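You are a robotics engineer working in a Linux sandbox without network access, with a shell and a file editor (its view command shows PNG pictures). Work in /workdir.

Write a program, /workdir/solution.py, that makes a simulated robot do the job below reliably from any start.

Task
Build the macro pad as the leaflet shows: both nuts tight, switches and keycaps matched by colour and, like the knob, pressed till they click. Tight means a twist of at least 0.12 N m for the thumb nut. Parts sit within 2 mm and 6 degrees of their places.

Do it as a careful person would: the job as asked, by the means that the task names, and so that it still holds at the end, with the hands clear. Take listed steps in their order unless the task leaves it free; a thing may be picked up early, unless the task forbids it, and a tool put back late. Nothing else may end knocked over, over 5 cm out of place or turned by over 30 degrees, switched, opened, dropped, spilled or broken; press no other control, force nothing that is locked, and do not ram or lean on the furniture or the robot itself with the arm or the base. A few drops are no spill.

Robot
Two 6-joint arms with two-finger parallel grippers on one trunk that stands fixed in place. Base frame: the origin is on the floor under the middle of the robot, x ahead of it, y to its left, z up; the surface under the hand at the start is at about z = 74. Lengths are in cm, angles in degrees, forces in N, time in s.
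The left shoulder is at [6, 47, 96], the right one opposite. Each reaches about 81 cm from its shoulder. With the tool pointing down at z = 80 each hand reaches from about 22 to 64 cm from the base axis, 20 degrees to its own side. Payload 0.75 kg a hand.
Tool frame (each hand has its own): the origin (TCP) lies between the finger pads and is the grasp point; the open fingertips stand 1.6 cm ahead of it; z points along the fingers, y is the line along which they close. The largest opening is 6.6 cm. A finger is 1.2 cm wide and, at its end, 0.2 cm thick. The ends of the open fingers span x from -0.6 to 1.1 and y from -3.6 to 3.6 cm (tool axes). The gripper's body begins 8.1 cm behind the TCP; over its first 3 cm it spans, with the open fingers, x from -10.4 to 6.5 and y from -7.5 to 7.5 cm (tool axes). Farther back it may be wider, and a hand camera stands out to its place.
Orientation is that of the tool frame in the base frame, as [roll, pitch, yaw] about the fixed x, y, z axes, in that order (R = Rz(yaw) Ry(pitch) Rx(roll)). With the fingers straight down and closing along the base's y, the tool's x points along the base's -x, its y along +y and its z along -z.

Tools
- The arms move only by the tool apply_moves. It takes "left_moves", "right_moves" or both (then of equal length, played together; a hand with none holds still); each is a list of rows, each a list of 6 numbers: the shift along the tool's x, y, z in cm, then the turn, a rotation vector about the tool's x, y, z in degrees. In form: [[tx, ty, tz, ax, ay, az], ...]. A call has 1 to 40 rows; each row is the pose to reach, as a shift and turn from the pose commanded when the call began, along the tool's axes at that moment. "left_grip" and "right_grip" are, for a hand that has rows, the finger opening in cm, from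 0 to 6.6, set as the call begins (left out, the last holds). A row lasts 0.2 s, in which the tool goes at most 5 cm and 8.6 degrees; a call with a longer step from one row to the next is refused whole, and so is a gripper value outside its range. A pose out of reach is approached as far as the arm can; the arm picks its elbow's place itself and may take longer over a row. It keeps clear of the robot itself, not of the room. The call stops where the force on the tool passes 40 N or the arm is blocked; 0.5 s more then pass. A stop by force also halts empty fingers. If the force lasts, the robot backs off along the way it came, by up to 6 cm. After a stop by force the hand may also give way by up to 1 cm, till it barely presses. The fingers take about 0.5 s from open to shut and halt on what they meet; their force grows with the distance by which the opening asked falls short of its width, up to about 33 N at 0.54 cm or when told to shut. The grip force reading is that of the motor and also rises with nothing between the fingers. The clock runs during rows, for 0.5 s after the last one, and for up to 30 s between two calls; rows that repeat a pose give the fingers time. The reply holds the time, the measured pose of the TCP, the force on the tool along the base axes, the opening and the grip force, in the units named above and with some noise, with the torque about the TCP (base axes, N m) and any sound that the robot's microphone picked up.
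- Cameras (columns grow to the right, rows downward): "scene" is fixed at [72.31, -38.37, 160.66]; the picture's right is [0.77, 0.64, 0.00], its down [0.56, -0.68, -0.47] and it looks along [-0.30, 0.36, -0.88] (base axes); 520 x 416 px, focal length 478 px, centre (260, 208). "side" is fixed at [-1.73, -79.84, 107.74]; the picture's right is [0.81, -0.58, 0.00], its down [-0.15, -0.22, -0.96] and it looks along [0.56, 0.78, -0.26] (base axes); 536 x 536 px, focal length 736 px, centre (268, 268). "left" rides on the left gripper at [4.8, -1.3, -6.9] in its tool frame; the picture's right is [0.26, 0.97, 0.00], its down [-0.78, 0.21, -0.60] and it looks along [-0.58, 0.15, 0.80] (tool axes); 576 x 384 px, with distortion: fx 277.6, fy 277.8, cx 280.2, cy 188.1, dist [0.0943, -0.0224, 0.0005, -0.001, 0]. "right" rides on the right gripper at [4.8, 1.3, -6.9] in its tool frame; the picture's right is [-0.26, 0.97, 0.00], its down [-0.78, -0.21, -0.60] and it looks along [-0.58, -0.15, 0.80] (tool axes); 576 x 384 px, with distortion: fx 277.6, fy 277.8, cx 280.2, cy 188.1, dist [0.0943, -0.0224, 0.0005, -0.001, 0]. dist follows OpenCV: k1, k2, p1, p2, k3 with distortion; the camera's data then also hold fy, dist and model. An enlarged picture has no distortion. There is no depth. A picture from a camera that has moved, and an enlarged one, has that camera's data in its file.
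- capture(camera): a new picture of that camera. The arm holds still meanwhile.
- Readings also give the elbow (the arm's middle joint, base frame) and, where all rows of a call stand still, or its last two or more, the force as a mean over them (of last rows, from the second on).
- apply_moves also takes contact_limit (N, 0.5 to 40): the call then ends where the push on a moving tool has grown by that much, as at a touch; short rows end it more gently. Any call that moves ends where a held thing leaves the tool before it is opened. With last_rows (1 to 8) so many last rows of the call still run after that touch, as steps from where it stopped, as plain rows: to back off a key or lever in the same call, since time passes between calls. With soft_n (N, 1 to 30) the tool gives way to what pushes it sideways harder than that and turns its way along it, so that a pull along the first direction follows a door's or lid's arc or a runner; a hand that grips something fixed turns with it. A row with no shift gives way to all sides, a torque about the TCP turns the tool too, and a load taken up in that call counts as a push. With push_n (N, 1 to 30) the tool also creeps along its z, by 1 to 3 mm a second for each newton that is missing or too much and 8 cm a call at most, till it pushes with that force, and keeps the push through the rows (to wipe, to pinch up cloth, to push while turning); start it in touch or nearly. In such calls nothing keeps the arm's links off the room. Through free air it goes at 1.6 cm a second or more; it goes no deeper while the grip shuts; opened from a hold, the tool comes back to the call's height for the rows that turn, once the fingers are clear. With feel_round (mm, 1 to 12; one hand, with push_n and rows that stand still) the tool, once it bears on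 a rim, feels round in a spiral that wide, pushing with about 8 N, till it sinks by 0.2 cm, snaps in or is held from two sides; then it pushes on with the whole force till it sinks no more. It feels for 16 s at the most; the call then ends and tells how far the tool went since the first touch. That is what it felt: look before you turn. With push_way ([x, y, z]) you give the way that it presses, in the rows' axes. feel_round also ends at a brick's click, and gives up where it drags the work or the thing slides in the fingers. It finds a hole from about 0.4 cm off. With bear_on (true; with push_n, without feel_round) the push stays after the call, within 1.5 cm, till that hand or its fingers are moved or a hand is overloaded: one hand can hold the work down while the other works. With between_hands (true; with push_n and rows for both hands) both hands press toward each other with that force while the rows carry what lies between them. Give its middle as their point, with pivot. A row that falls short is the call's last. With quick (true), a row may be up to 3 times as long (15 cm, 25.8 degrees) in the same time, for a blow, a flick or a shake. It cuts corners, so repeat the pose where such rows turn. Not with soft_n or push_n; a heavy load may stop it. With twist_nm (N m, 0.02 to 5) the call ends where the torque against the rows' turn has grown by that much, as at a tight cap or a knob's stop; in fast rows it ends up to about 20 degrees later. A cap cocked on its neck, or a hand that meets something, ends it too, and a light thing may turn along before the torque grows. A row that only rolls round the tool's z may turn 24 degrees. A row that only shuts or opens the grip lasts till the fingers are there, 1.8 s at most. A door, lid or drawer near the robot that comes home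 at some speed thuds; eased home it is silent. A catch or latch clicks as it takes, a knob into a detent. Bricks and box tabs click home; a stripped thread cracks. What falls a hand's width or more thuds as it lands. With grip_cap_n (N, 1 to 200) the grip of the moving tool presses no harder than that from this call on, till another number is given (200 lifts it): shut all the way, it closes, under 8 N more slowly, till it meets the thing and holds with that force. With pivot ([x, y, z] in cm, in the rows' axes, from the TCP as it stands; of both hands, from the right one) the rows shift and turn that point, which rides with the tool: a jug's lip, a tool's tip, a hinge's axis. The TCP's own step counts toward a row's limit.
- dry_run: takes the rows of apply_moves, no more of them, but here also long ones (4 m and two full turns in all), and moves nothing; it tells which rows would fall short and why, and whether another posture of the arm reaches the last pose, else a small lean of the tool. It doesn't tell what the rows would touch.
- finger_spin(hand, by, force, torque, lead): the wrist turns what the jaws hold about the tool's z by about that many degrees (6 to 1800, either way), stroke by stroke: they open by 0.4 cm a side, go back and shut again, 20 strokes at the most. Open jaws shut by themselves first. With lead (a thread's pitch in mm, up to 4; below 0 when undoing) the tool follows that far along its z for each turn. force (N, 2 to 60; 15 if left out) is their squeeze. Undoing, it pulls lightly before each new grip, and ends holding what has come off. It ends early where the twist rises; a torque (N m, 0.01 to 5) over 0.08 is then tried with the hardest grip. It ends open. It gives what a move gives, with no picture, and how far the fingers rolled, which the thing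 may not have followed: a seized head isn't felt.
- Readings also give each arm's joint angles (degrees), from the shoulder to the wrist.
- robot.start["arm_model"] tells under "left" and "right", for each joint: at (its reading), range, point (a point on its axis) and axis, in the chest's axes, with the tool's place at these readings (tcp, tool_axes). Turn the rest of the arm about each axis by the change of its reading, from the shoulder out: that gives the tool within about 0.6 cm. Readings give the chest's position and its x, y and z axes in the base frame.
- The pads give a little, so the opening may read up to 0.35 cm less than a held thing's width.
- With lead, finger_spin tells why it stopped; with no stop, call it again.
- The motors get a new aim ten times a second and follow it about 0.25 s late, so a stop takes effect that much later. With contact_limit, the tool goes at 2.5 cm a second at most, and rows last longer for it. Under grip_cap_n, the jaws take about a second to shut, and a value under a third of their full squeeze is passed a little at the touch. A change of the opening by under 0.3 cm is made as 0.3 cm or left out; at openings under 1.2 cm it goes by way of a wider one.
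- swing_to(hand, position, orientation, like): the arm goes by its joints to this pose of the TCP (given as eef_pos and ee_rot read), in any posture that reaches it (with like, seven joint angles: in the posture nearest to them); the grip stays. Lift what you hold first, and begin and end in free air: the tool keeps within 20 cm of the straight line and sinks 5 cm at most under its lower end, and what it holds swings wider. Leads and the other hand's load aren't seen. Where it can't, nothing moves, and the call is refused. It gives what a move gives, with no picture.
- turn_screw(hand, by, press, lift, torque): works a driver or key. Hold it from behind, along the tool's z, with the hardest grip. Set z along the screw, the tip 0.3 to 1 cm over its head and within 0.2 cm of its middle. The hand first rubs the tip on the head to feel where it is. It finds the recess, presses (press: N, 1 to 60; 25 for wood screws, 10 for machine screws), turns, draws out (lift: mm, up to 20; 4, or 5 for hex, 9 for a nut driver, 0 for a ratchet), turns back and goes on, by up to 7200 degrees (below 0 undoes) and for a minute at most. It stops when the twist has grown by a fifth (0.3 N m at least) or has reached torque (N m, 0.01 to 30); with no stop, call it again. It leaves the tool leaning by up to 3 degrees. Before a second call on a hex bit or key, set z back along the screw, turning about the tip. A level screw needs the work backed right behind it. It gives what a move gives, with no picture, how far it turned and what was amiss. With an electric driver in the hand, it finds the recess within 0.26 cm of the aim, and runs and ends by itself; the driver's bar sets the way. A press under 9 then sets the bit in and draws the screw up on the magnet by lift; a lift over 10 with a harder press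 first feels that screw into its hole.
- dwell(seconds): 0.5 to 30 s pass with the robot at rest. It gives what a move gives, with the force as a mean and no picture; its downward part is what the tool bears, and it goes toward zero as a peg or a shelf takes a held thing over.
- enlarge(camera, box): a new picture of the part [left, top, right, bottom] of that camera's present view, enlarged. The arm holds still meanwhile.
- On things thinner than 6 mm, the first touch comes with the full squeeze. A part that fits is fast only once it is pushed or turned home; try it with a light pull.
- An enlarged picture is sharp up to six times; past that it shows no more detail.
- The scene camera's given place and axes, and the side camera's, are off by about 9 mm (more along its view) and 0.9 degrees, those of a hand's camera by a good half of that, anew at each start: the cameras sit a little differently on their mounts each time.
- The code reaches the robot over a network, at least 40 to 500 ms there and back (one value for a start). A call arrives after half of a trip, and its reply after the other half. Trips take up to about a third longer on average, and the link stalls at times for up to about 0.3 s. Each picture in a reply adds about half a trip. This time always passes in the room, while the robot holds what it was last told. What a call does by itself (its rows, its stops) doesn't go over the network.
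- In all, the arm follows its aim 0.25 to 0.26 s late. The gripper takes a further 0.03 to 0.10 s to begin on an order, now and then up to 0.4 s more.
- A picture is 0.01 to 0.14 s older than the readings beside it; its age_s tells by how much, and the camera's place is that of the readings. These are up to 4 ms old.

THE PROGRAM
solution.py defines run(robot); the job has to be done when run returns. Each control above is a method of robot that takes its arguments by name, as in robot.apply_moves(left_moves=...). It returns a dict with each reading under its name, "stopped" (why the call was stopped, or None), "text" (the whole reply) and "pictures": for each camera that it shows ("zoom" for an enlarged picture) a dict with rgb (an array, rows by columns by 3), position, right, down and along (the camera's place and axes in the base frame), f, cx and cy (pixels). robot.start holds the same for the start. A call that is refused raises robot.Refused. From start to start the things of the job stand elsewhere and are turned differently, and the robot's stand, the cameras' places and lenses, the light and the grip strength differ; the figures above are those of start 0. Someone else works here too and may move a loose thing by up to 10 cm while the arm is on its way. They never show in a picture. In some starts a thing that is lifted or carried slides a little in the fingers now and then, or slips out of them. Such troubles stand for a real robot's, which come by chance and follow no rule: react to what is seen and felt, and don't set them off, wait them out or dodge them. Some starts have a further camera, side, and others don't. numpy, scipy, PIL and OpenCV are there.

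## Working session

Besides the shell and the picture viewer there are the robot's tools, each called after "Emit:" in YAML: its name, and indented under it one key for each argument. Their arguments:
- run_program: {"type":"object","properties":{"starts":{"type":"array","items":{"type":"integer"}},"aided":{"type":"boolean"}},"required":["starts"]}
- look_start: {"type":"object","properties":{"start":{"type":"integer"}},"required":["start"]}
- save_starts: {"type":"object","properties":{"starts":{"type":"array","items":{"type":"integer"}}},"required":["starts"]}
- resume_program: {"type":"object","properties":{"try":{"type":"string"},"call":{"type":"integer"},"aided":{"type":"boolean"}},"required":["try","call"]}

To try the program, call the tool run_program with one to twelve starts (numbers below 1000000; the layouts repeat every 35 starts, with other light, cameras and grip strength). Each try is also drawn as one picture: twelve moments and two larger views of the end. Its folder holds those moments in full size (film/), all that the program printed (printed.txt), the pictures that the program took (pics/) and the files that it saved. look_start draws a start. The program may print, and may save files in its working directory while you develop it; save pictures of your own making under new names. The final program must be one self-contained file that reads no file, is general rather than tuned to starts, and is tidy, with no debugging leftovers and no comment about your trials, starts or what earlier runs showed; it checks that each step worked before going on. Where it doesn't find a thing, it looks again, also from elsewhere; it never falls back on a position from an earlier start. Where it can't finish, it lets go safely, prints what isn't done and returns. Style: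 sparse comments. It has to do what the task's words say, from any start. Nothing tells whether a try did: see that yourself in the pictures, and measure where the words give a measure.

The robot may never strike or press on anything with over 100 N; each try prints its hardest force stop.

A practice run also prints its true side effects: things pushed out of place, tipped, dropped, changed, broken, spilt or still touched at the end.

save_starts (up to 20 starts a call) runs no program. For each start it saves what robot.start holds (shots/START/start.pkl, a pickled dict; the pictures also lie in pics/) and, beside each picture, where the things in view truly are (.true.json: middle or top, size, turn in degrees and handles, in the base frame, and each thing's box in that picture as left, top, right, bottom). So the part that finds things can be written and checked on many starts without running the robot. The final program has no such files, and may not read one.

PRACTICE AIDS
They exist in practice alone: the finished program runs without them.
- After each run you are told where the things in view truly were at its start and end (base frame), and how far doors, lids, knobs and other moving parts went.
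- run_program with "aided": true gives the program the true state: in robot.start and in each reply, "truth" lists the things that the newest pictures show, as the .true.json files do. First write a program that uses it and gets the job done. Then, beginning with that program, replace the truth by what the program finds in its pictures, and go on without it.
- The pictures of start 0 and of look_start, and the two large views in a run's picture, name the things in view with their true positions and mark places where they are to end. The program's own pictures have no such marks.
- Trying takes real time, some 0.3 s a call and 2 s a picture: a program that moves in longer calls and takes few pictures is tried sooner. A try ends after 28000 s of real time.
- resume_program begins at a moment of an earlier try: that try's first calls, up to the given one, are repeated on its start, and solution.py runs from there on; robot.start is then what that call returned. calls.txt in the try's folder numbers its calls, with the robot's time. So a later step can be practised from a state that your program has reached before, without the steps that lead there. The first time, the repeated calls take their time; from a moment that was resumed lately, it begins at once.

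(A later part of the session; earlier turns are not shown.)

```bash
cd /workdir; cat src/h_handle.py src/i_tow.py
```

```text
# ---------------------------------------------------------------- taking and putting down

# Height of the fingertips over a part's foot, and the opening that the jaws read on it.
HOLDS = {'switch': (0.1, 1.46), 'cap': (0.08, 1.73), 'nut': (0.1, 1.67), 'knob': (0.12, 1.8),
         'board': (0.03, 5.13), 'plate': (-0.45, 5.74)}
SWITCH_FITTING_HOLD = 0.32
LEANS = (-30, 47)
SPOTS = planar(np.mgrid[23:50:1.0, -16:45:1.0].reshape(2, -1).T)
REACH = 55.0


def tips(point, yaw=0.0, lean=0.0):
    return downward(point, yaw, lean) @ frame((-PAD_X, 0, -TIP_Z))


def backed(pose, distance):
    return pose @ frame((0, 0, -distance))


def standoff(thing):
    return 7.0 if thing.kind in LARGE else 4.5


def bottom(thing, grasp):
    """The points of a held part and of the fingertips, in the part's frame."""
    return np.r_[thing.shape.points, apply(inv(grasp), finger_points(HOLDS[thing.kind][1]))]


def landing(thing, grasp):
    """A held part's pose on the table at z = 0: as near to upright as the hand can lean."""
    lean = np.degrees(np.arctan2(grasp[2, 0], -grasp[2, 2]))
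    left = wrap(lean - np.clip(wrap(lean - 8) + 8, *LEANS))
    if abs(left) < 1:
        return np.eye(4)
    pose = frame(R=turn(grasp[1, :3] * left)) @ frame(-MIDDLE)
    return lifted(pose, -apply(pose, bottom(thing, grasp))[:, 2].min())


class Way:
    """How to take a thing: the tool's pose in the thing's frame, and where to put it if it cannot be fitted so."""

    def __init__(self, arm, thing, angle, lean=0, skew=0, shift=0):
        self.arm, self.angle, self.lean, self.goal = arm, angle, lean, None
        self.plain = not skew and not shift and arm.hand == 'left' and abs(lean) <= 15 * (thing.kind == 'board')
        self.low, self.width = HOLDS[thing.kind]
        self.low = SWITCH_FITTING_HOLD if self.plain and thing.kind == 'switch' else max(self.low, min(TABLE - thing.place[2], 0))
        self.opening = min(self.width + 1.4 + abs(skew) / 40, 6.6)
        self.cost = abs(skew) / 6 + abs(shift) / 2
        square_on, turned = tips(MIDDLE + (shift, 0, 0), 0, lean), flat(0, 0, 0, angle + skew)
        over_ground = (lifted(thing.pose, -thing.heights.min()) if thing.tipped else np.eye(4)) @ turned @ square_on
        spare = apply(over_ground, finger_points(self.opening))[:, 2].min() - self.low
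        square_on = backed(square_on, -min(spare / max(-over_ground[2, 2], 0.3), 0.5 if thing.tipped else 9))
        self.local = turned @ square_on
        self.grasp = inv(square_on) @ flat(0, 0, 0, -angle * (thing.kind in LARGE))
        self.slant = tilt_of(over_ground @ DOWN)


class Handler(Finder):
    def approachable(self, arm, pose, distance=4.5):
        return all(self.usable(arm, p) for p in (pose, backed(pose, distance), lifted(pose, 4)))

    def options(self, thing):
        """Angle of the jaws about the part's axis, lean about their line, skew to its sides and shift along them."""
        if thing.kind in LARGE:
            return itertools.product((0, 180), (0, 14, -14, 28, -28), (0,), (0, 2, -2, 3.8, -3.8)[:5 if thing.kind == 'board' else 3])
        angles = np.arange(0, 360, 15 if thing.kind in ROUND else 90)
        if not thing.tipped:
            return itertools.product(angles, (0, 15, 30, 45), (0,) if thing.kind in ROUND else (0, -12, 12, -24, 24), (0,))
        slopes = np.abs([(thing.pose @ flat(0, 0, 0, angle))[2, 1] for angle in angles])
        return itertools.product(angles[slopes < slopes.min() + 0.2], range(-180, 180, 6), (0,), (0,))

    def ways(self, thing):
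        """All ways to take a thing, the best first."""
        ways = []
        for arm, option in itertools.product(self.arms, self.options(thing)):
            way = Way(arm, thing, *option)
            pose = thing.pose @ way.local
            if arm.reach(thing.spot) < 76 and way.slant < 55 and self.approachable(arm, pose, standoff(thing)):
                room = min(self.room(backed(pose, d), way.opening, thing) for d in (0, 1.5))
                if room < 0.3 and thing.kind not in LARGE:
                    way.opening -= 0.6
                    room = min(self.room(backed(pose, d), way.opening, thing) for d in (0, 1.5)) - 0.15
                failed = sum(who is arm and norm(turn_of(inv(before) @ pose)) < 13 for who, before in thing.failures)
                way.cost += (way.slant / (50 if thing.tipped else 14) + tilt_of(landing(thing, way.grasp)) / 8 + 6 * failed
                             + abs(arm.solve(pose)[5]) / 90 + max(0.8 - room, 0) + 30 * max(0.15 - room, 0))
                ways.append(way)
        return sorted(ways, key=lambda way: way.cost)

    def placings(self, kind, grasp, seat):
        """Poses on the pad at which the builder can set a part that it holds so, the best first."""
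        turns = range(0, 360, 360 if kind in LARGE else 30 if kind in ROUND else 90)
        options = []
        for angle in turns:
            home = seat @ flat(0, 0, 0, angle)
            pose = self.pad.pose @ home @ inv(grasp)
            if self.approachable(self.builder, pose):
                crosswise = abs(pose[:3, 1] @ self.pad.pose[:3, 1])
                options.append((abs(self.builder.solve(pose)[5]) / 180 - 3 * crosswise * (kind != 'nut'), home))
        return [home for _, home in sorted(options, key=lambda option: option[0])]

    def direct(self, thing, way, seat):
        return way.plain and bool(self.placings(thing.kind, way.grasp, seat))

    def free_pose(self, arm, thing, grasp, seat=None, shunned=()):
        """A clear place on the table where this arm can put a thing and the builder can take it."""
        others = [t for t in self.things() + [self.tray, *shunned] if t is not thing]
        lying = landing(thing, grasp)
        tool, wanted = lying @ inv(grasp), 2.5 + np.ptp(thing.half) + 2 * (tilt_of(lying) > 1)
        room = np.min([t.margin(SPOTS) for t in others], 0) - thing.half.min()
        cost = (0.1 * np.abs(SPOTS - thing.spot) + 2 * np.maximum(wanted - room, 0) + 0.3 * np.maximum(28 - SPOTS.real, 0)
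                + 0.5 * np.maximum(self.builder.reach(SPOTS) - REACH + 4, 0))
        good = np.flatnonzero((room > 1.5) & (self.builder.reach(SPOTS) < REACH) & (SPOTS.real < self.leaflet - 9)
                              & (arm.reach(SPOTS) < 57 + 20 * norm(tool[:2, 2])))
        trial, heading = copy.copy(thing), yaw_of(tool @ DOWN)
        for k in good[np.argsort(cost[good])][:200]:
            point = (SPOTS[k].real, SPOTS[k].imag, TABLE)
            for angle in (0, -30, 30, -60, 60, -90, 90, -120, 120):
                trial.pose = flat(*point, arm.bearing(point) + angle - heading)
                if any(t.margin(trial.rim()).min() < 1.2 or trial.margin(t.spot) < 2.2 for t in others):
                    continue
                if self.approachable(arm, trial.pose @ tool) and self.room(trial.pose @ tool, 6.6, thing) > 0.4 and (
                        seat is None or any(self.direct(trial, way, seat) and self.approachable(self.builder, trial.pose @ way.local)
                                            for way in (Way(self.builder, trial, angle) for angle in (0, 180)))):
                    return trial.pose
        return None

    def choose(self, thing, seat=None, shunned=()):
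        """The best way to fit a part straight away, or else to bring it to a better place."""
        ways = self.ways(thing)
        for way in ways:
            if seat is not None and way.cost < ways[0].cost + 5 and self.direct(thing, way, seat):
                return way
        tried = set()
        for way in ways:
            if (way.arm, way.lean) not in tried:
                tried.add((way.arm, way.lean))
                way.goal = self.free_pose(way.arm, thing, way.grasp, seat, shunned)
                if way.goal is not None:
                    return way
        raise Trouble(f'no way to take the {thing}')

    def follow_hints(self):
        """Look round the places where a part went missing or may have been covered."""
        while self.hints:
            spot = self.hints.pop()
            self.scan(self.survey([(spot.real + dx, spot.imag) for dx in (-5.5, 5.5)]))

    def locate(self, kind, colour=None):
        """A loose part of this kind and colour, searched for if none is known."""
        for stage in range(6):
            known = [t for t in self.loose if (t.kind, t.colour) == (kind, colour)]
            if known:
                return max(known, key=lambda t: t.score)
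            if kind in LARGE:
                self.loose.append(self.find_large(kind, self.survey(SURVEYS[0])))
            elif stage == 0:
                self.follow_hints()
            else:
                self.scan(self.survey(SURVEYS[stage % 2], (0, 25, 0, -25, 40, -40)[stage]))
        raise Trouble(f'no {colour or ""} {kind} is to be found')

    def confirm(self, arm, thing):
        """Look closely at a part below the hand; False if it is not where it was thought to be."""
        before, colour = thing.pose, thing.colour
        if thing.kind in LARGE:
            view = View(arm, thing.place, 20)
            found = self.sight(view, thing, 1.5, (-5, 0, 5))
            if found is None:
                if not self.seek(thing, 10):
                    self.loose.remove(thing)
                return False
        else:
            view = View(arm, thing.place + (0, 0, 0.7), 8)
            kind, found = identify(view, thing.place, 1.5)
            seen, found = self.enter(view, kind, found) if found.score > 0.55 else (None, None)
            if seen is not thing:
                self.loose = [t for t in self.loose if t is not thing]
                self.hints.append(thing.spot)
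                return False
        self.world.move(thing, view.camera() @ found.pose)
        self.world.update(view, thing, found)
        shift = gap(before, thing.pose)
        return thing.colour == colour and norm(shift[:3]) < 1.2 and norm(shift[3:]) < 12

    def close_in(self, arm, pose, narrow=False, slack=0.25):
        """Bring the open fingers down to a grasp."""
        over = lifted(pose, 0.65 + slack if narrow else 0.4)
        check(arm.follow(arm.line(arm.tool(), backed(over, 1.5)) + arm.line(backed(over, 1.5), over, 0.5)))
        arm.settle(over, side=0.12 if narrow else 0.25, height=0.35)
        if arm.sink(pose) > slack:
            raise Trouble('the fingers do not get down beside the part')

    def take(self, thing, way):
        arm = way.arm
        thing.failures.append((arm, thing.pose @ way.local))
        self.travel(arm, backed(thing.pose @ way.local, standoff(thing)), way.opening)
        if not self.confirm(arm, thing):
            thing.failures.pop()
            return False
        pose = thing.pose @ way.local
        self.close_in(arm, pose, thing.kind in LARGE, 0.35 - min(way.low, 0.1))
        arm.stay(0, 3)
        thing.grasp = way.grasp.copy()
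        thing.grasp[::2, 3] = apply(inv(arm.tool()), thing.place)[::2]
        if abs(arm.reading('width') - way.width) > 0.22:
            arm.stay(way.opening, 2)
            arm.slide(backed(pose, 3))
            return False
        self.loose.remove(thing)
        self.held, self.holder, thing.failures = thing, arm, []
        check(arm.slide(lifted(arm.tool(), 3)))
        return True

    def gauge(self):
        """Measure how the held part lies in the fingers; False if that cannot be made out."""
        arm, thing = self.holder, self.held
        view = View(arm, apply(arm.tool() @ thing.grasp, MIDDLE), 22 if thing.kind in LARGE else 5)
        pose = inv(arm.mount()) @ thing.grasp
        found = fit(view, thing.shape, pose, (0.2, 0.03, 0.06, 1, 5, 2), 0.25)
        if found.score < 0.6 or norm(gap(pose, found.pose)[:3]) > 0.2:
            poses = [pose @ step((0, 0, 0, 0, angle, 0)) for angle in (0, -8, 8, -16, 16)]
            found = max(found, search(view, thing.shape, poses, 1.0, (0.5, 0.05, 0.5, 1, 8, 2), 0.05)[0], key=lambda f: f.score)
        if found.score > 0.42:
            thing.grasp = arm.mount() @ found.pose
        return found.score > 0.42

    def let_go(self, play=0.8):
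        arm, thing = self.holder, self.held
        if not arm.clicked:
            arm.play([arm.joints()])
        arm.stay(arm.reading('width') + play + 0.15, 2)
        if arm.clicked:
            arm.play([arm.joints()])
        self.world.move(thing, arm.tool() @ thing.grasp)
        self.held = None
        check(arm.slide(backed(arm.tool(), 3.5), pace=1.0))

    def put_down(self, goal):
        arm, thing = self.holder, self.held
        lying = landing(thing, thing.grasp)
        self.travel(arm, lifted(goal @ lying @ inv(thing.grasp), 3))
        self.gauge()
        pose = goal @ lying @ inv(thing.grasp)
        pose = lifted(pose, TABLE - apply(goal @ lying, bottom(thing, thing.grasp))[:, 2].min())
        check(arm.slide(lifted(pose, 0.45), pace=1.0))
        arm.sink(lifted(pose, -0.15))
        self.loose.append(thing)
        if thing.kind not in LARGE:
            thing.rest, thing.spread = goal, RESTING if tilt_of(lying) < 45 else PROPPED
        self.let_go(1.2)

    def fetch(self, kind, colour, seat):
        """Get a part into the builder's hand so that it can be set on its seat."""
        for _ in range(8):
            thing = self.locate(kind, colour)
            way = self.choose(thing, seat)
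            if self.take(thing, way):
                if way.goal is None:
                    return thing
                self.put_down(way.goal)
        raise Trouble(f'the {kind} cannot be got hold of')


# ---------------------------------------------------------------- bringing the case within reach

WHEELBASE, STRIDE = 13.2, 1.5
HEADINGS = np.exp(2j * np.pi * np.arange(16) / 16)
LANDMARKS = planar([*SEATS.values(), ENCODER, *STUDS])


def tow_paths(centre, axis, steps=14):
    """The case trails a stud like a trailer: its centre, axis and that stud by start, stud, heading and step."""
    end = np.array([-1, 1])[:, None]
    forward = axis[:, None, None] * end * np.ones(len(HEADINGS))
    hitch, track = centre[:, None, None] + STUDS[1][0] * forward, []
    for _ in range(steps):
        hitch = hitch + STRIDE * HEADINGS
        forward = forward * np.exp(1j * STRIDE / WHEELBASE * (HEADINGS / forward).imag)
        track.append((hitch - STUDS[1][0] * forward, forward * end, hitch))
    return np.moveaxis(track, 0, -1)


class Tower(Handler):
    def shortfall(self, centre, axis):
        """How far the seats of a case so placed lie outside the builder's working area."""
        spots = np.asarray(centre)[..., None] + np.asarray(axis)[..., None] * LANDMARKS
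        return np.max([self.builder.reach(spots) - REACH, 24 - spots.real, spots.real - self.leaflet + 8], (0, -1))

    def tow_plans(self):
        """First legs of the cheapest tows in one or two legs: the stud, its course, and the case's poses."""
        things, half = [self.tray, *self.loose], self.pad.half
        tolls = np.array([1000] + [{'plate': 1000, 'board': 25}.get(t.kind, 6) for t in self.loose])
        rims = [t.rim() if t.kind in (*LARGE, 'tray') else np.array([t.spot]) for t in things]
        start = np.array([self.pad.spot]), np.exp(1j * np.radians([yaw_of(self.pad.pose)]))
        needs = [min(margin(rim, *start, half).min() - 0.3, 1.2 if len(rim) > 1 else 2.3) for rim in rims]

        def leg(centre, axis, swept):
            centre, axis, hitch = tow_paths(centre, axis)
            hit = np.stack([margin(rim, centre[..., None], axis[..., None], half).min(-1) < need
                            for rim, need in zip(rims, needs)], -1)
            swept = np.logical_or.accumulate(hit, 3) | swept[:, None, None, None]
            nose = centre.real + half[0] * np.abs(axis.real) + half[1] * np.abs(axis.imag)
            reach = np.min([np.maximum.accumulate(arm.reach(hitch), -1) for arm in self.arms], 0)
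            pushed = np.maximum(-(HEADINGS[:, None] / (hitch - centre)).real * STUDS[1][0] - 0.4, 0)
            strain = 0.35 + 2 * pushed + 100 * (np.diff(nose, prepend=nose[..., :1]) > 0) * (nose > self.leaflet - 1)
            return centre, axis, hitch, swept, 4 + np.cumsum(strain + 100 * (reach > 69) + 100 * (hitch.real < 23), -1)

        def total(centre, axis, swept, cost):
            return cost + swept @ tolls + 15 * np.maximum(self.shortfall(centre, axis) + 0.5, 0)

        centre, axis, hitch, swept, cost = (a[0] for a in leg(*start, np.zeros((1, len(things)), bool)))
        best = total(centre, axis, swept, cost)
        onward = (cost + swept @ tolls < best.min()) & (np.arange(cost.shape[-1]) % 2 == 1)
        last = leg(centre[onward], axis[onward], swept[onward])
        second = (total(*last[:2], last[3], last[4]) + cost[onward][:, None, None, None]).reshape(onward.sum(), cost.size)
        direct, slots = best.copy(), np.cumsum(onward).reshape(best.shape) - 1
        best[onward] = np.minimum(best[onward], second.min(1))
        for end, heading, k in zip(*np.unravel_index(np.argsort(best, None)[:60], best.shape)):
            track = list(zip(centre[end, heading, :k + 1], axis[end, heading, :k + 1]))
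            if best[end, heading, k] < direct[end, heading, k]:
                slot = slots[end, heading, k]
                *choice, n = np.unravel_index(second[slot].argmin(), best.shape)
                track += zip(last[0][(slot, *choice)][:n + 1], last[1][(slot, *choice)][:n + 1])
            poses = [flat(c.real, c.imag, TABLE, np.degrees(np.angle(a))) for c, a in track]
            in_way = [t for t, hit in zip(things, swept[end, heading, k]) if hit]
            if self.tray not in in_way:
                yield end, HEADINGS[heading] * STRIDE * (k + 1), poses, in_way

    def pinches(self, end, course):
        """An arm and its tool's pose, in the pad's frame, that can pinch this stud and draw it along."""
        nut = self.nuts[end] is not None
        foot = (DECK + 0.1 if self.stage > 1 else RIM + 0.1) + 0.3 * nut
        for lean, angle, arm in itertools.product((0, 15, 30, 42, 50), (0, -20, 20, -40, 40, -65, 65, -90, 90), self.arms):
            slope = np.radians(lean)
            point = apply(self.pad.pose, (*STUDS[end], foot + 0.2 + 0.5 * np.sin(slope)))
            pose = tips(point, arm.bearing(point) + angle, lean) @ frame((0, 0, 0.2 * np.sin(slope)))
            if self.room(pose, 3.0 if nut else 2.2) > 0.1 and all(
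                    self.approachable(arm, frame((s.real, s.imag, 0)) @ pose) for s in course * np.linspace(0, 1, 4)):
                return arm, inv(self.pad.pose) @ pose, 3.0 if nut else 2.2
        return None

    def sight_pad(self, view, radius=1.0, turns=(0,), blockers=()):
        """Fit the pad anew; the latest look tells best where it is for the hand in this posture."""
        held = [(self.held.shape, inv(view.arm.mount()) @ self.held.grasp)] if self.held else []
        found = self.sight(view, self.pad, radius, turns, blockers=[*held, *blockers])
        if found:
            self.world.move(self.pad, view.camera() @ found.pose)
            self.world.update(view, self.pad, found)
        return found

    def check_pad(self):
        view = self.view_from_above(self.builder, self.pad.place, 26, self.builder.bearing(self.pad.place), width=26)
        if not (view and self.sight_pad(view, 3.0, range(-16, 17, 8)) or self.seek(self.pad, 10) or self.seek(self.pad, 18)):
            raise Trouble('the case is not to be found')

    def tow(self, arm, local, opening, course, poses):
        self.travel(arm, backed(self.pad.pose @ local, 6), opening)
        before = self.pad.spot
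        if not self.sight_pad(View(arm, self.pad.place + RIM * UP, 22), 2.0) or abs(self.pad.spot - before) > 1.5:
            return self.check_pad()
        self.close_in(arm, self.pad.pose @ local)
        arm.stay(0, 3)
        start = arm.tool()
        if arm.reading('width') > 0.2:
            arm.slide(frame((course.real, course.imag, 0)) @ start, pace=0.7, loaded=True)
            arm.play([arm.joints()])
        strides = round(abs(planar(arm.tool()[:3, 3] - start[:3, 3])) / STRIDE)
        arm.stay(opening + 0.6, 2)
        self.world.move(self.pad, [self.pad.pose, *poses][min(strides, len(poses))])
        check(arm.slide(backed(arm.tool(), 4)))
        self.check_pad()

    def bring_pad(self):
        """Draw the case into the builder's working area, first clearing what lies in its way."""
        for _ in range(16):
            if self.shortfall(self.pad.spot, np.exp(1j * np.radians(yaw_of(self.pad.pose)))) < 1.2:
                return
            for end, course, poses, in_way in self.tow_plans():
                pinch = self.pinches(end, course)
                if pinch:
                    break
            else:
                raise Trouble('the case cannot be drawn within reach')
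            if not in_way:
                self.tow(*pinch, course, poses)
                continue
            way = self.choose(in_way[0], shunned=[Thing('case', pose) for pose in poses])
            if self.take(in_way[0], way):
                self.put_down(way.goal)
            else:
                self.follow_hints()
        raise Trouble('the case does not come within reach')
```

```bash
cd /workdir; cat src/j_build.py; cat dev/driver.py dev/wrap.py dev/load.py tools/off.py tools/build.py
```

```text
# ---------------------------------------------------------------- building the pad

ORDER = ('yellow', 'orange', 'red', 'pink', 'purple', 'blue', 'green')
# Height of a part's foot when home; above that: where it first meets the pad, counts as entered, and comes to rest.
FITS = {'board': (FLOOR, 0.6, 0.3, 0.0), 'plate': (RIM, 1.5, 0.45, 0.0), 'nut': (DECK, 1.0, 0.7, 0.5),
        'switch': (RIM, 0.5, 0.27, 0.15), 'cap': (RIM + 1.15, 0.35, 0.235, 0.12), 'knob': (FLOOR + 1.27, 1.3, 0.6, 0.12)}
TOPS = {'switch': 1.15, 'cap': 1.15, 'knob': 1.55}
STROKE, TIGHT = (140, -115), 0.175
PROBES = np.r_[0, 0, 0.08 * HEADINGS[[0, 8, 4, 12]], 0.15 * HEADINGS[[2, 10, 6, 14]]]


class Job(Tower):
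    def offer(self, seat):
        """Enter the held part into its seat."""
        arm, thing = self.builder, self.held
        _, entry, entered, rest = FITS[thing.kind]
        home = self.placings(thing.kind, thing.grasp, seat)[0]
        for attempt, probe in enumerate(PROBES):
            if attempt % 4 == 0:
                above = lifted(self.pad.pose @ home @ inv(thing.grasp), entry + 3)
                asides = [(x, y, 0) for y in (7.5, -8.5) for x in (0, 3, -3)] * (thing.kind in LARGE)
                self.travel(arm, next((above @ frame(p) for p in asides if self.usable(arm, above @ frame(p))), above))
                if not self.gauge():
                    raise Trouble(f'the {thing} lies askew in the fingers')
                if not self.sight_pad(View(arm, apply(self.pad.pose, home[:3, 3]), 24 if thing.kind in LARGE else 12)):
                    raise Trouble('the pad is not where it was')
                if thing.kind in LARGE:
                    check(arm.slide(above))
            pose, point = frame((probe.real, probe.imag, 0)) @ self.pad.pose @ home @ inv(thing.grasp), thing.grasp[:3, 3]
            check(arm.slide(lifted(pose, entry + 0.35), pace=1.0))
            arm.settle(lifted(pose, entry + 0.3), point, 0.08)
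            if arm.sink(lifted(pose, rest - 0.15), point) + rest - 0.15 < entered:
                return
        raise Trouble(f'the {thing} does not enter its place')

    def hover(self, seat, height):
        """Stand the empty hand over a seat, its fingers closing across the rows of keys."""
        grasp = inv(tips(height * UP))
        pose = self.pad.pose @ self.placings('cap', grasp, seat)[0] @ inv(grasp)
        self.travel(self.builder, lifted(pose, 3.5), 3.0)
        return inv(self.pad.pose) @ pose

    def judge(self, view, base, kind, seat, heights):
        spread = (0.2, 0.2, 0.3, 5, 5, 3) if kind in LARGE else (0.03, 0.03, 0.5, 2, 2, 2)
        found = max((fit(view, SHAPES[kind], base @ lifted(seat, h), spread, 0.15, [(self.pad.shape, base)], spacing=3)
                     for h in heights), key=lambda f: f.score)
        return found.score, gap(base @ seat, found.pose)

    def inspect(self, kind, seat, heights=(0.0,)):
        """How high a part stands over its seat, seen in one picture with the pad; None if it is not there."""
        view = View(self.builder, apply(self.pad.pose, seat[:3, 3] + 0.5 * UP), 22 if kind in LARGE else 11)
        pad = self.sight_pad(view, blockers=[(SHAPES[kind], view.local(self.pad.pose @ lifted(seat, heights[-1] / 2)))])
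        if pad is None:
            raise Trouble('the pad is not where it was')
        score, off = self.judge(view, pad.pose, kind, seat, heights)
        square_in = norm(off[:2]) < 0.16 and off[2] > -0.25 and norm(off[3:5]) < (2.5 if kind in LARGE else 6)
        return off[2] if square_in and score > (0.45 if self.builder.clicked else 0.55) else None

    def mount(self, kind, seat):
        self.pad.shape = self.pad.shape.joined(SHAPES[kind], seat, kind != 'plate')
        self.world.move(self.pad, self.pad.pose)
        self.missing = None

    def begin(self, again, seat, height):
        """Have the pad within reach; after a trouble, look for it first and stand the hand over the seat."""
        if again:
            self.check_pad()
        self.bring_pad()
        if again:
            self.hover(seat, height)

    def lay(self, again, kind):
        arm, seat = self.builder, frame(FITS[kind][0] * UP)
        self.begin(again, seat, 4)
        height = self.inspect(kind, seat) if again else None
        if height is None or height > 0.3:
            thing = self.fetch(kind, None, seat)
            self.hints.append(thing.spot)
            self.offer(seat)
            self.let_go(0.7)
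            self.loose.append(thing)
            check(arm.slide(lifted(arm.tool(), 4)))
            height = self.inspect(kind, seat)
            if height is None or height > 0.3:
                raise Trouble(f'the {kind} does not lie flat in its place')
        self.loose = [t for t in self.loose if t.kind != kind]
        self.mount(kind, seat)
        self.stage += 1

    def stroke(self, seat, height):
        """Grip the nut and turn it clockwise for one stroke; whether it is tight."""
        arm, centre = self.builder, apply(self.pad.pose, seat[:3, 3] + (max(height, 0) + 0.35) * UP)

        def at(angle, above=0.0):
            return tips(centre + above * UP, arm.bearing(centre) + angle)

        def angle_now():
            return wrap(yaw_of(arm.tool() @ DOWN) - arm.bearing(centre))

        if arm.tool()[2, 3] > at(0, 1.5)[2, 3]:
            self.travel(arm, at(STROKE[0], 2), 2.8)
            check(arm.slide(at(STROKE[0], 0.3), pace=0.6))
        else:
            way_back = STROKE[0] - angle_now()
            check(arm.follow([arm.solve(at(STROKE[0] - way_back * (1 - s), 0.2)) for s in easing(way_back / 18)], quick=True))
        arm.settle(at(STROKE[0], 0.2), side=0.13, height=0.3)
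        arm.sink(at(STROKE[0]), near=0.15)
        arm.stay(0, 2)
        if abs(arm.reading('width') - HOLDS['nut'][1]) > 0.22:
            raise Trouble('the nut is not between the fingers')
        guard = {'twist_nm': 0.12} if height < 0.22 else {}
        reply = arm.play([arm.solve(at(a)) for a in np.linspace(*STROKE, 34)[1:]], loaded=True, **guard)
        twists = [0.0, 0.0]
        if arm.reading('width') > 1 and (reply['stopped'] or height < 0.1 and arm.reading('ft_torque')[2] > 0.11):
            for angle in np.arange(angle_now(), -163, -5)[1:9]:
                check(arm.play([arm.solve(at(angle))], hold=2, loaded=True))
                twists.append(arm.reading('ft_torque')[2])
                if sorted(twists)[-2] > TIGHT + 0.04:
                    break
        arm.stay(2.8, 2)
        return np.mean(sorted(twists)[-2:]) > TIGHT

    def screw(self, again, end):
        arm, seat, heights = self.builder, frame((*STUDS[end], DECK)), (0, 0.25, 0.5, 0.75)
        self.begin(again, seat, 1)
        if not again or self.inspect('nut', seat, heights) is None:
            self.fetch('nut', None, seat)
            self.offer(seat)
            self.let_go(1.0)
        tight = False
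        for _ in range(8):
            height = self.inspect('nut', seat, heights)
            if height is None:
                self.lose('nut', None, planar(apply(self.pad.pose, seat[:3, 3])))
                raise Trouble('the nut is not on its stud')
            if tight and height < 0.14:
                self.nuts[end] = True
                return self.mount('nut', seat)
            tight = any(self.stroke(seat, height - 0.057 * k) for k in range(3))
            check(arm.slide(lifted(arm.tool(), 3.5)))
        raise Trouble('the nut does not run down')

    def bear(self, limit):
        """Bear down harder and harder till it clicks."""
        arm, top = self.builder, self.builder.tool()[2, 3]
        for _ in range(10):
            if arm.clicked or arm.reading('wrist_force')[2] > limit or top - arm.tool()[2, 3] > 0.6 or arm.lean(5)['stopped']:
                break

    def press(self, pose):
        """Press a part home with the fingertips on its top."""
        arm = self.builder
        check(arm.slide(lifted(pose, 0.8), pace=1.0, grip=0.65))
        arm.settle(lifted(pose, 0.7), side=0.08)
        arm.sink(lifted(pose, -0.3))
        self.bear(32)
        arm.play([arm.joints()])
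        check(arm.slide(lifted(pose, 1.5), pace=1.0))

    def click(self, again, kind, colour, place):
        arm, seat, heights = self.builder, frame((*place, FITS[kind][0])), (0, 0.2, 0.4)
        self.begin(again, seat, TOPS[kind])
        if not again or self.inspect(kind, seat, heights) is None:
            self.fetch(kind, colour, seat)
            arm.clicked = False
            self.offer(seat)
            if kind != 'switch':
                self.bear(15)
            self.let_go()
        for presses in range(4):
            on_top = self.hover(seat, TOPS[kind])
            height = self.inspect(kind, seat, heights)
            if height is None:
                self.lose(kind, colour, planar(apply(self.pad.pose, seat[:3, 3])))
                raise Trouble(f'the {kind} is not in its place')
            if height < 0.2 and (arm.clicked or presses > 1):
                return self.mount(kind, seat)
            self.press(lifted(self.pad.pose @ on_top, height))
        raise Trouble(f'the {kind} does not click home')

    def lose(self, kind, colour, spot):
        self.missing = kind, colour
        self.hints.append(spot)

    def recover(self):
        """Empty the hands and raise them."""
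        thing, arm = self.held, self.holder
        if thing is not None and arm.reading('width') < 0.6:
            self.held = None
            self.world.move(thing, arm.tool() @ thing.grasp)
            self.loose += [thing] * (thing.kind in LARGE)
            self.lose(thing.kind, thing.colour, thing.spot)
        for arm in self.arms:
            if not arm.parked:
                arm.play([arm.joints()])
                if self.held is None and arm.reading('width') < 2.5:
                    arm.stay(2.6, 2)
                arm.slide(lifted(arm.tool(), np.clip(TABLE + 9 - arm.tool()[2, 3], 0.5, 4)), pace=1.0)
        if self.held is not None:
            goal = self.free_pose(self.holder, thing, thing.grasp)
            if goal is None:
                raise Trouble(f'there is no room to put the {thing} down')
            self.put_down(goal)

    def steps(self):
        yield 'finding the parts', self.find_all
        yield 'the board', self.lay, 'board'
        yield 'the plate', self.lay, 'plate'
        for end in (0, 1):
            yield f'nut {end + 1}', self.screw, end
        for kind in ('switch', 'cap'):
            for colour in ORDER:
                yield f'the {colour} {kind}', self.click, kind, colour, SEATS[colour]
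        yield 'the knob', self.click, 'knob', None, ENCODER

    def persist(self, name, action, *arguments):
        self.builder.clicked = False
        for attempt in range(6):
            try:
                if attempt:
                    self.recover()
                action(attempt > 0, *arguments)
                return True
            except Exception as trouble:
                print(f'{name}: {str(trouble).splitlines()[0][:90]}')
        return False

    def withdraw(self):
        """Let go of everything and take the hands away."""
        for action in (self.recover, self.release, *(functools.partial(self.park, arm) for arm in self.arms)):
            try:
                action()
            except Exception as trouble:
                print(f'withdrawing: {trouble}')

    def release(self):
        if self.held is not None:
            arm = self.holder
            arm.sink(lifted(arm.tool(), -3))
            self.let_go()


def run(robot):
    job = Job(robot)
    steps = list(job.steps())
    while steps and job.persist(*steps[0]):
        steps.pop(0)
    job.withdraw()
    print('Not done: ' + ', '.join(step[0] for step in steps) if steps else 'The macro pad is built.')
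import sys; sys.path.insert(0,'/workdir/dev')
from load import load; load(globals()); exec(open('/workdir/dev/wrap.py').read())
trace(Job,'take','put_down','tow','find_large','survey','offer','persist','recover','stroke','press')
def run(robot):
    drive(Job(robot))
# dev wrapper: logging, overlays, snapshots. exec after load(globals())
import pickle,os,re,time,types,traceback
NAMES={'macro pad case':'case','circuit board':'board','switch plate':'plate','thumb nut':'nut','pad switch':'switch','pad keycap':'cap'}
NCALL=[0];DEPTH=[0];os.makedirs('ov',exist_ok=True);T0=time.time()
CAP=[1900]
class Cap(BaseException):pass
def log(*a):open('log.txt','a').write(' '.join(str(x) for x in a)+'\n')
def draw(pic,items,name=None,s=1):
    im=cv2.resize(pic.rgb[...,::-1],None,fx=s,fy=s,interpolation=cv2.INTER_CUBIC)
    for shape,pose in items:
        P,_,_=outline(pic,shape,pose,7,[i for i in items if i[0] is not shape])
        for u in (pic.project(apply(pose,P))+0.5)*s-0.5: cv2.circle(im,tuple(int(x*16) for x in u),12,(0,0,255),-1,cv2.LINE_AA,4)
    if name:cv2.imwrite(name,im)
    return im
def txt(r,h='left'):
    keep=[l for l in r['text'].split('\n') if not l.startswith(('left_','right_','chest','time')) and 'joints allow' not in l]
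    return f"{r[h+'_eef_pos']} F{r[h+'_wrist_force']} Tz{r[h+'_ft_torque'][2]} w{r[h+'_width']} g{r[h+'_gripper_force']} "+' / '.join(k[:90] for k in keep)
_call=Arm.call
def call(s,name,**k):
    if NCALL[0]>CAP[0]:raise Cap()
    r=_call(s,name,**k);NCALL[0]+=1
    a=' '.join(f'{x}={y:.2f}' if isinstance(y,float) else f'{x}={y}' if not x.endswith('_moves') else f'{len(y)}r' for x,y in k.items()).replace(s.hand+'_','')
    log(f"{NCALL[0]} {s.state['time']:.0f}s {s.hand[0]} {name[:5]} {a}",'-> '+txt({**s.state,**r},s.hand) if name!='enlarge' else '')
    return r
Arm.call=call
def kind_of(shape):return next((k for k,v in SHAPES.items() if v is shape),'pad')
def hook(name):
    f=globals()[name]
    def g(pic,*a,**k):
        DEPTH[0]+=1
        try:r=f(pic,*a,**k)
        finally:DEPTH[0]-=1
        if DEPTH[0]==0:
            if name=='identify':sh,best,P=SHAPES[r[0]],r[1],pic.local(frame(a[0]))
            else:sh,best,P=a[0],(r[0] if name=='search' else r),(a[1][0] if name=='search' else a[1])
            log('     ',name,kind_of(sh),round(best.score,2),best.count,gap(P,best.pose),tint_of(pic,r[0],best.pose) if name=='identify' and r[0] in PAINTED else '')
            pic.items={**getattr(pic,'items',{}),id(sh):(sh,best.pose)}
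            if not hasattr(pic,'n'):pic.n=NCALL[0]
            draw(pic,list(pic.items.values()),f'ov/{pic.n}.jpg')
        return r
    globals()[name]=g
for n in('fit','search','identify'):hook(n)
def quiet(f):
    def g(*a,**k):
        DEPTH[0]+=1
        try:return f(*a,**k)
        finally:DEPTH[0]-=1
    return g
_efe=quiet(end_for_end)
def end_for_end(*a):
    r=_efe(*a);log('      ENDS',round(r,3));return r
Finder.scan=quiet(Finder.scan)
def trace(cls,*names,show=lambda r:r):
    for name in names:
        def make(f,name):
            def g(s,*a,**k):
                d=[str(x) if isinstance(x,(Thing,str,int,complex)) else x.hand if isinstance(x,Arm) else f'way({x.arm.hand} a{x.angle} l{x.lean} sl{x.slant:.0f} p{x.plain:d} o{x.opening:.1f} c{getattr(x,"cost",0):.1f} {None if x.goal is None else x.goal[:2,3]})' if isinstance(x,Way) else '' for x in a]
                log('>>',name,*d,f'[{time.time()-T0:.0f}]');r=f(s,*a,**k);log('<<',name,r if isinstance(r,(bool,float,str,Thing,np.ndarray,np.bool_)) else '');return r
            return g
        setattr(cls,name,make(getattr(cls,name),name))
def register():
    m=sys.modules.setdefault('snap',types.ModuleType('snap'))
    for c in list(globals().values()):
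        if isinstance(c,type) and c.__name__ in('Arm','World','Thing','Shape','View','Picture','Fit','Job','Way'):c.__module__='snap';setattr(m,c.__name__,c)
def dump(job,name):
    register();rb=job.builder.robot
    for a in job.arms:a.robot=None
    st={x:job.state.pop(x) for x in('pictures','truth') if x in job.state}
    pickle.dump((job,NCALL[0]),open(name,'wb'))
    for a in job.arms:a.robot=rb
    job.state.update(st)
def restore(name,robot):
    register();job,NCALL[0]=pickle.load(open(name,'rb'))
    for a in job.arms:a.robot=robot
    job.state.update(robot.start)
    for t in job.things()+[s[2] for s in job.world.sightings if s[2] is not None]:
        t.spread=PROPPED if t.spread[2]>1 else RESTING if np.array_equal(t.spread,RESTING) else t.spread
        if t is not job.pad:t.shape=SHAPES[t.kind]
        t.__dict__.setdefault('failures',[])
    return job
def listing(job):
    log('things',' | '.join(f'{t} {t.place[:2].round(1)} {yaw_of(t.pose):.0f} {t.score:.2f}' for t in job.things()),'leaflet',job.leaflet)

_judge=quiet(Job.judge)
def judge(s,view,base,kind,seat,heights):
    r=_judge(s,view,base,kind,seat,heights);log('   INSPECT',kind,round(r[0],2),r[1],'clicked'*s.builder.clicked)
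    draw(view,[(s.pad.shape,base),(SHAPES[kind],base@seat@step(r[1]))],f'ov/{NCALL[0]}.jpg');return r
Job.judge=judge
_offer=Job.offer;SEAT=[None]
def offer(s,seat):SEAT[0]=seat;return _offer(s,seat)
Job.offer=offer
_sp=Job.sight_pad
def sight_pad(s,view,*a,**k):
    r=_sp(s,view,*a,**k)
    if r and s.held is not None and s.held.kind not in LARGE and SEAT[0] is not None:
        b=view.blockers;view.blockers=b+[(s.held.shape,inv(view.arm.mount())@s.held.grasp)]
        e=_judge(s,view,r.pose,s.held.kind,SEAT[0],(0,.2,.4));view.blockers=b;log('      EMPTY',s.held.kind,round(e[0],2),e[1])
    return r
Job.sight_pad=sight_pad
_sink=Arm.sink
def sink(s,pose,point=(PAD_X,0,TIP_Z),**k):
    r=_sink(s,pose,point,**k);log('      sink',round(r,2),*s.miss(pose,point));return r
Arm.sink=sink
_print=print
def print(*a):_print(*a,NCALL);log('!!',*a);exc=sys.exc_info()[1];exc and not isinstance(exc,Trouble) and log(traceback.format_exc())
def drive(job,first=0,last=99):
    try:
        for k,a in list(enumerate(job.steps()))[first:last]:
            if k:dump(job,f'{NCALL[0]}_s{k}.pkl')
            if not job.persist(*a):print('FAILED',a[0]);break
            if not k:listing(job)
        job.withdraw()
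    except Cap:print('CAP')
    print('end cpu',round(time.process_time()),'real',round(time.time()-T0))

def pack(v):return dict(rgb=v.rgb,f=v.f,cx=v.c[0]+.5,cy=v.c[1]+.5,hand=v.arm.hand,q=v.q,opening=v.opening)
def unpack(job,d):
    v=View.__new__(View);Picture.__init__(v,d);v.arm=job.arms[d['hand']=='right'];v.q=d['q'];v.opening=d['opening']
    v.blockers=[(finger_shape(v.opening,0.06),inv(v.arm.mount()))];return v
import glob,sys
def load(g,skip=()):
    for f in sorted(glob.glob('/workdir/src/*.py')):
        if f.split('/')[-1][0] not in skip: exec(compile(open(f).read(),f,'exec'),g)
    g['np'].set_printoptions(precision=2,suppress=True,linewidth=200)
import sys,glob,os;sys.path[:0]=['/workdir/dev','/workdir/tools']
from load import load;load(globals());os.chdir('/tmp');RAW={k:globals()[k] for k in('fit','search','identify','end_for_end')};exec(open('/workdir/dev/wrap.py').read());globals().update(RAW);os.chdir('/workdir');print=_print;log=lambda *a:None
from mont import mont
class RB:start={}
def survey_of(d):
    job=restore(d+'/job.pkl',RB());return job,[[unpack(job,v) for v in s] for s in pickle.load(open(d+'/survey.pkl','rb'))]
import glob,re
s='\n\n\n'.join(open(f).read().strip('\n') for f in sorted(glob.glob('/workdir/src/*.py')))+'\n'
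assert 'log(' not in s.replace('np.log(','') and 'NCALL' not in s
compile(s,'solution.py','exec');open('/workdir/solution.py','w').write(s);print(len(s.splitlines()),'lines; longest',max(map(len,s.splitlines())))
```

```bash
cd /workdir; ls runs/038_start101 runs/038_start101/ov; grep -v ' apply ' runs/038_start101/log.txt | head -90; cat tools/sub.py; cat solution.py
```

```text
runs/038_start101:
calls.txt
film
film.png
job.pkl
log.txt
ov
pics
printed.txt
solution.py
survey.pkl

runs/038_start101/ov:
10.jpg
113.jpg
115.jpg
117.jpg
119.jpg
3.jpg
5.jpg
53.jpg
55.jpg
57.jpg
59.jpg
8.jpg
3 5s l enlar camera=left box=[150, 73, 417, 251] 
      search pad 0.97 240 [-0.22  0.14  0.81  0.3  -0.28  0.65] 
5 7s l enlar camera=left box=[195, 91, 377, 212] 
      search pad 0.96 291 [ 0.    0.   -0.    0.12 -0.08  0.13] 
8 14s r enlar camera=right box=[143, 73, 409, 250] 
      search pad 0.95 228 [-0.51 -0.47  1.21 -0.07 -0.02 -0.15] 
10 16s r enlar camera=right box=[181, 98, 352, 212] 
      search pad 0.93 279 [-0.   -0.    0.01 -0.08 -0.   -0.08] 
12 19s r enlar camera=right box=[184, 0, 376, 128] 
14 22s r enlar camera=right box=[184, 0, 376, 128] 
16 24s r enlar camera=right box=[184, 0, 376, 128] 
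18 27s r enlar camera=right box=[184, 0, 376, 128] 
20 30s r enlar camera=right box=[184, 0, 376, 128] 
22 32s r enlar camera=right box=[184, 0, 376, 128] 
24 35s r enlar camera=right box=[184, 0, 376, 128] 
26 37s r enlar camera=right box=[184, 0, 376, 128] 
29 45s l enlar camera=left box=[184, 0, 376, 128] 
31 47s l enlar camera=left box=[184, 0, 376, 128] 
33 50s l enlar camera=left box=[184, 0, 376, 128] 
35 52s l enlar camera=left box=[184, 0, 376, 128] 
37 55s l enlar camera=left box=[184, 0, 376, 128] 
39 58s l enlar camera=left box=[184, 0, 376, 128] 
41 61s l enlar camera=left box=[184, 0, 376, 128] 
43 63s l enlar camera=left box=[184, 0, 376, 128] 
45 66s l enlar camera=left box=[184, 0, 376, 128] 
47 69s l enlar camera=left box=[184, 0, 376, 128] 
49 72s l enlar camera=left box=[184, 0, 376, 128] 
51 74s l enlar camera=left box=[184, 0, 376, 128] 
53 78s l enlar camera=left box=[159, 0, 397, 158] 
      search case 0.43 575 [ 0.38  0.81  0.14  2.83 -9.54 94.02] 
      fit case 0.43 966 [ 0.09  0.    0.21 -0.01 -0.4   0.03] 
      ENDS 0.004
      fit case 0.44 958 [-0.08 -0.    0.19 -0.17  0.54  0.02] 
55 81s l enlar camera=left box=[164, 0, 400, 157] 
      search case 0.43 512 [ 0.59 -5.21 -2.95 -1.52 -5.2  93.53] 
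      fit case 0.43 863 [-0.02  0.    0.04 -0.08 -0.89  0.03] 
      ENDS -0.008
57 84s l enlar camera=left box=[158, 0, 393, 156] 
      search case 0.3 470 [  1.07  -1.54  -2.59  -9.19 -15.87   4.37] 
      fit case 0.3 797 [ 0.06 -0.03 -0.02 -1.59 -4.    0.07] 
      ENDS -0.002
59 87s l enlar camera=left box=[162, 0, 398, 157] 
      search case 0.41 465 [  3.74  -6.03  -3.35 -18.89  -9.42  86.58] 
      fit case 0.43 766 [-0.13 -0.03 -0.3  -0.99  3.17 -0.06] 
      ENDS 0.007
      fit case 0.43 755 [ 0.03  0.   -0.05  0.04 -0.97 -0.02] 
61 92s l enlar camera=left box=[184, 0, 376, 128] 
63 95s l enlar camera=left box=[184, 0, 376, 128] 
65 98s l enlar camera=left box=[184, 0, 376, 128] 
67 100s l enlar camera=left box=[184, 0, 376, 128] 
69 102s l enlar camera=left box=[184, 0, 376, 128] 
71 106s l enlar camera=left box=[184, 0, 376, 128] 
73 108s l enlar camera=left box=[184, 0, 376, 128] 
75 110s l enlar camera=left box=[184, 0, 376, 128] 
77 113s l enlar camera=left box=[184, 0, 376, 128] 
79 116s l enlar camera=left box=[184, 0, 376, 128] 
82 123s r enlar camera=right box=[184, 0, 376, 128] 
84 126s r enlar camera=right box=[184, 0, 376, 128] 
86 128s r enlar camera=right box=[184, 0, 376, 128] 
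88 131s r enlar camera=right box=[184, 0, 376, 128] 
90 133s r enlar camera=right box=[184, 0, 376, 128] 
92 136s r enlar camera=right box=[184, 0, 376, 128] 
94 138s r enlar camera=right box=[184, 0, 376, 128] 
96 141s r enlar camera=right box=[184, 0, 376, 128] 
98 143s r enlar camera=right box=[184, 0, 376, 128] 
100 146s r enlar camera=right box=[184, 0, 376, 128] 
102 149s r enlar camera=right box=[184, 0, 376, 128] 
104 152s r enlar camera=right box=[184, 0, 376, 128] 
106 154s r enlar camera=right box=[184, 0, 376, 128] 
108 157s r enlar camera=right box=[184, 0, 376, 128] 
110 159s r enlar camera=right box=[184, 0, 376, 128] 
113 169s l enlar camera=left box=[163, 0, 399, 157] 
      search case 0.5 557 [ 0.28  0.68  0.7  -1.94 -4.66 93.95] 
      fit case 0.49 928 [ 0.   -0.   -0.01 -0.13  0.47  0.  ] 
      ENDS 0.002
      fit case 0.49 911 [-0.   -0.   -0.01 -0.17 -0.36  0.  ] 
115 172s l enlar camera=left box=[164, 0, 401, 157] 
      search case 0.4 495 [ 0.24 -4.89 -2.46 -6.64 -0.29 93.11] 
      fit case 0.4 826 [-0.01  0.   -0.04  0.05  0.34  0.01] 
      ENDS -0.008
117 175s l enlar camera=left box=[159, 0, 394, 157] 
      search case 0.31 538 [ 1.9  -5.06 -5.13 -7.83 -5.75 -1.04] 
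      fit case 0.3 894 [ 0.03 -0.04 -0.09 -0.64 -0.22 -0.1 ] 
      ENDS -0.009
119 178s l enlar camera=left box=[164, 0, 400, 157] 
      search case 0.32 617 [ 1.16 -0.04 -5.38  4.04  3.54 89.27] 
      fit case 0.31 987 [-0.   -0.04 -0.07 -0.24  0.56 -0.3 ] 
      ENDS 0.003
      fit case 0.31 982 [ 0.01  0.04 -0.05  0.18 -0.66 -0.42] 
122 187s r enlar camera=right box=[184, 0, 376, 128] 
def sub(f,a,b):
    f={'a':'a_math','b':'b_shapes','c':'c_fit','d':'d_arm','e':'e_world','f':'f_move','g':'g_find','h':'h_handle','i':'i_build'}.get(f,f)
    f=f if '.' in f else f'/workdir/src/{f}.py'
    s=open(f).read();assert s.count(a)==1,(f,a[:60],s.count(a));open(f,'w').write(s.replace(a,b))
def swap(f,start,end,new):
    f={'a':'a_math','b':'b_shapes','c':'c_fit','d':'d_arm','e':'e_world','f':'f_move','g':'g_find','h':'h_handle','i':'i_build'}.get(f,f)
    f=f if '.' in f else f'/workdir/src/{f}.py'
    s=open(f).read();assert s.count(start)==1,(f,start,s.count(start));a=s.index(start);b=s.index(end,a+1) if end else len(s);open(f,'w').write(s[:a]+new+s[b:])
import sys; sys.path.insert(0,'/workdir/dev')
from load import load; load(globals()); exec(open('/workdir/dev/wrap.py').read())
REC=[];_sv=Job.survey
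def sv(s,*a,**k):
    r=_sv(s,*a,**k);REC.append([pack(v) for v in r]);return r
Job.survey=sv
def run(robot):
    job=Job(robot)
    try:job.find_all(False);listing(job)
    except Trouble as e:print(e)
    dump(job,'job.pkl');pickle.dump(REC,open('survey.pkl','wb'))
    print(len(job.loose))
```

```bash
cd /workdir; cat tools/zp.py; ls runs/038_start101/pics | head -30; cat runs/038_start101/pics/$(ls runs/038_start101/pics | grep json | sed -n 30p)
```

```text
import sys,re,glob
def zooms(d):
    calls=[int(l.split()[0]) for l in open(d+'/log.txt') if re.match(r'\d+ \d+s . enlar',l)]
    files=sorted(glob.glob(d+'/pics/*_zoom.png'),key=lambda f:int(f.split('/')[-1].split('_')[0]))
    return dict(zip(calls,files))
if __name__=='__main__':
    z=zooms(sys.argv[1]);print(' '.join(z[int(n)] for n in sys.argv[2:]))
000_left.json
000_left.png
000_right.json
000_right.png
000_scene.json
000_scene.png
000_side.json
000_side.png
004_zoom.json
004_zoom.png
006_zoom.json
006_zoom.png
010_zoom.json
010_zoom.png
012_zoom.json
012_zoom.png
015_zoom.json
015_zoom.png
017_zoom.json
017_zoom.png
020_zoom.json
020_zoom.png
022_zoom.json
022_zoom.png
025_zoom.json
025_zoom.png
027_zoom.json
027_zoom.png
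030_zoom.json
030_zoom.png
{"position": [45.5, 26.46, 109.7], "right": [0.0234, 0.9941, -0.106], "down": [0.8228, 0.041, 0.5668], "along": [0.5679, -0.1004, -0.8171], "f": 689.0, "cx": 283.3, "cy": 455.2, "age_s": 0.048}
```

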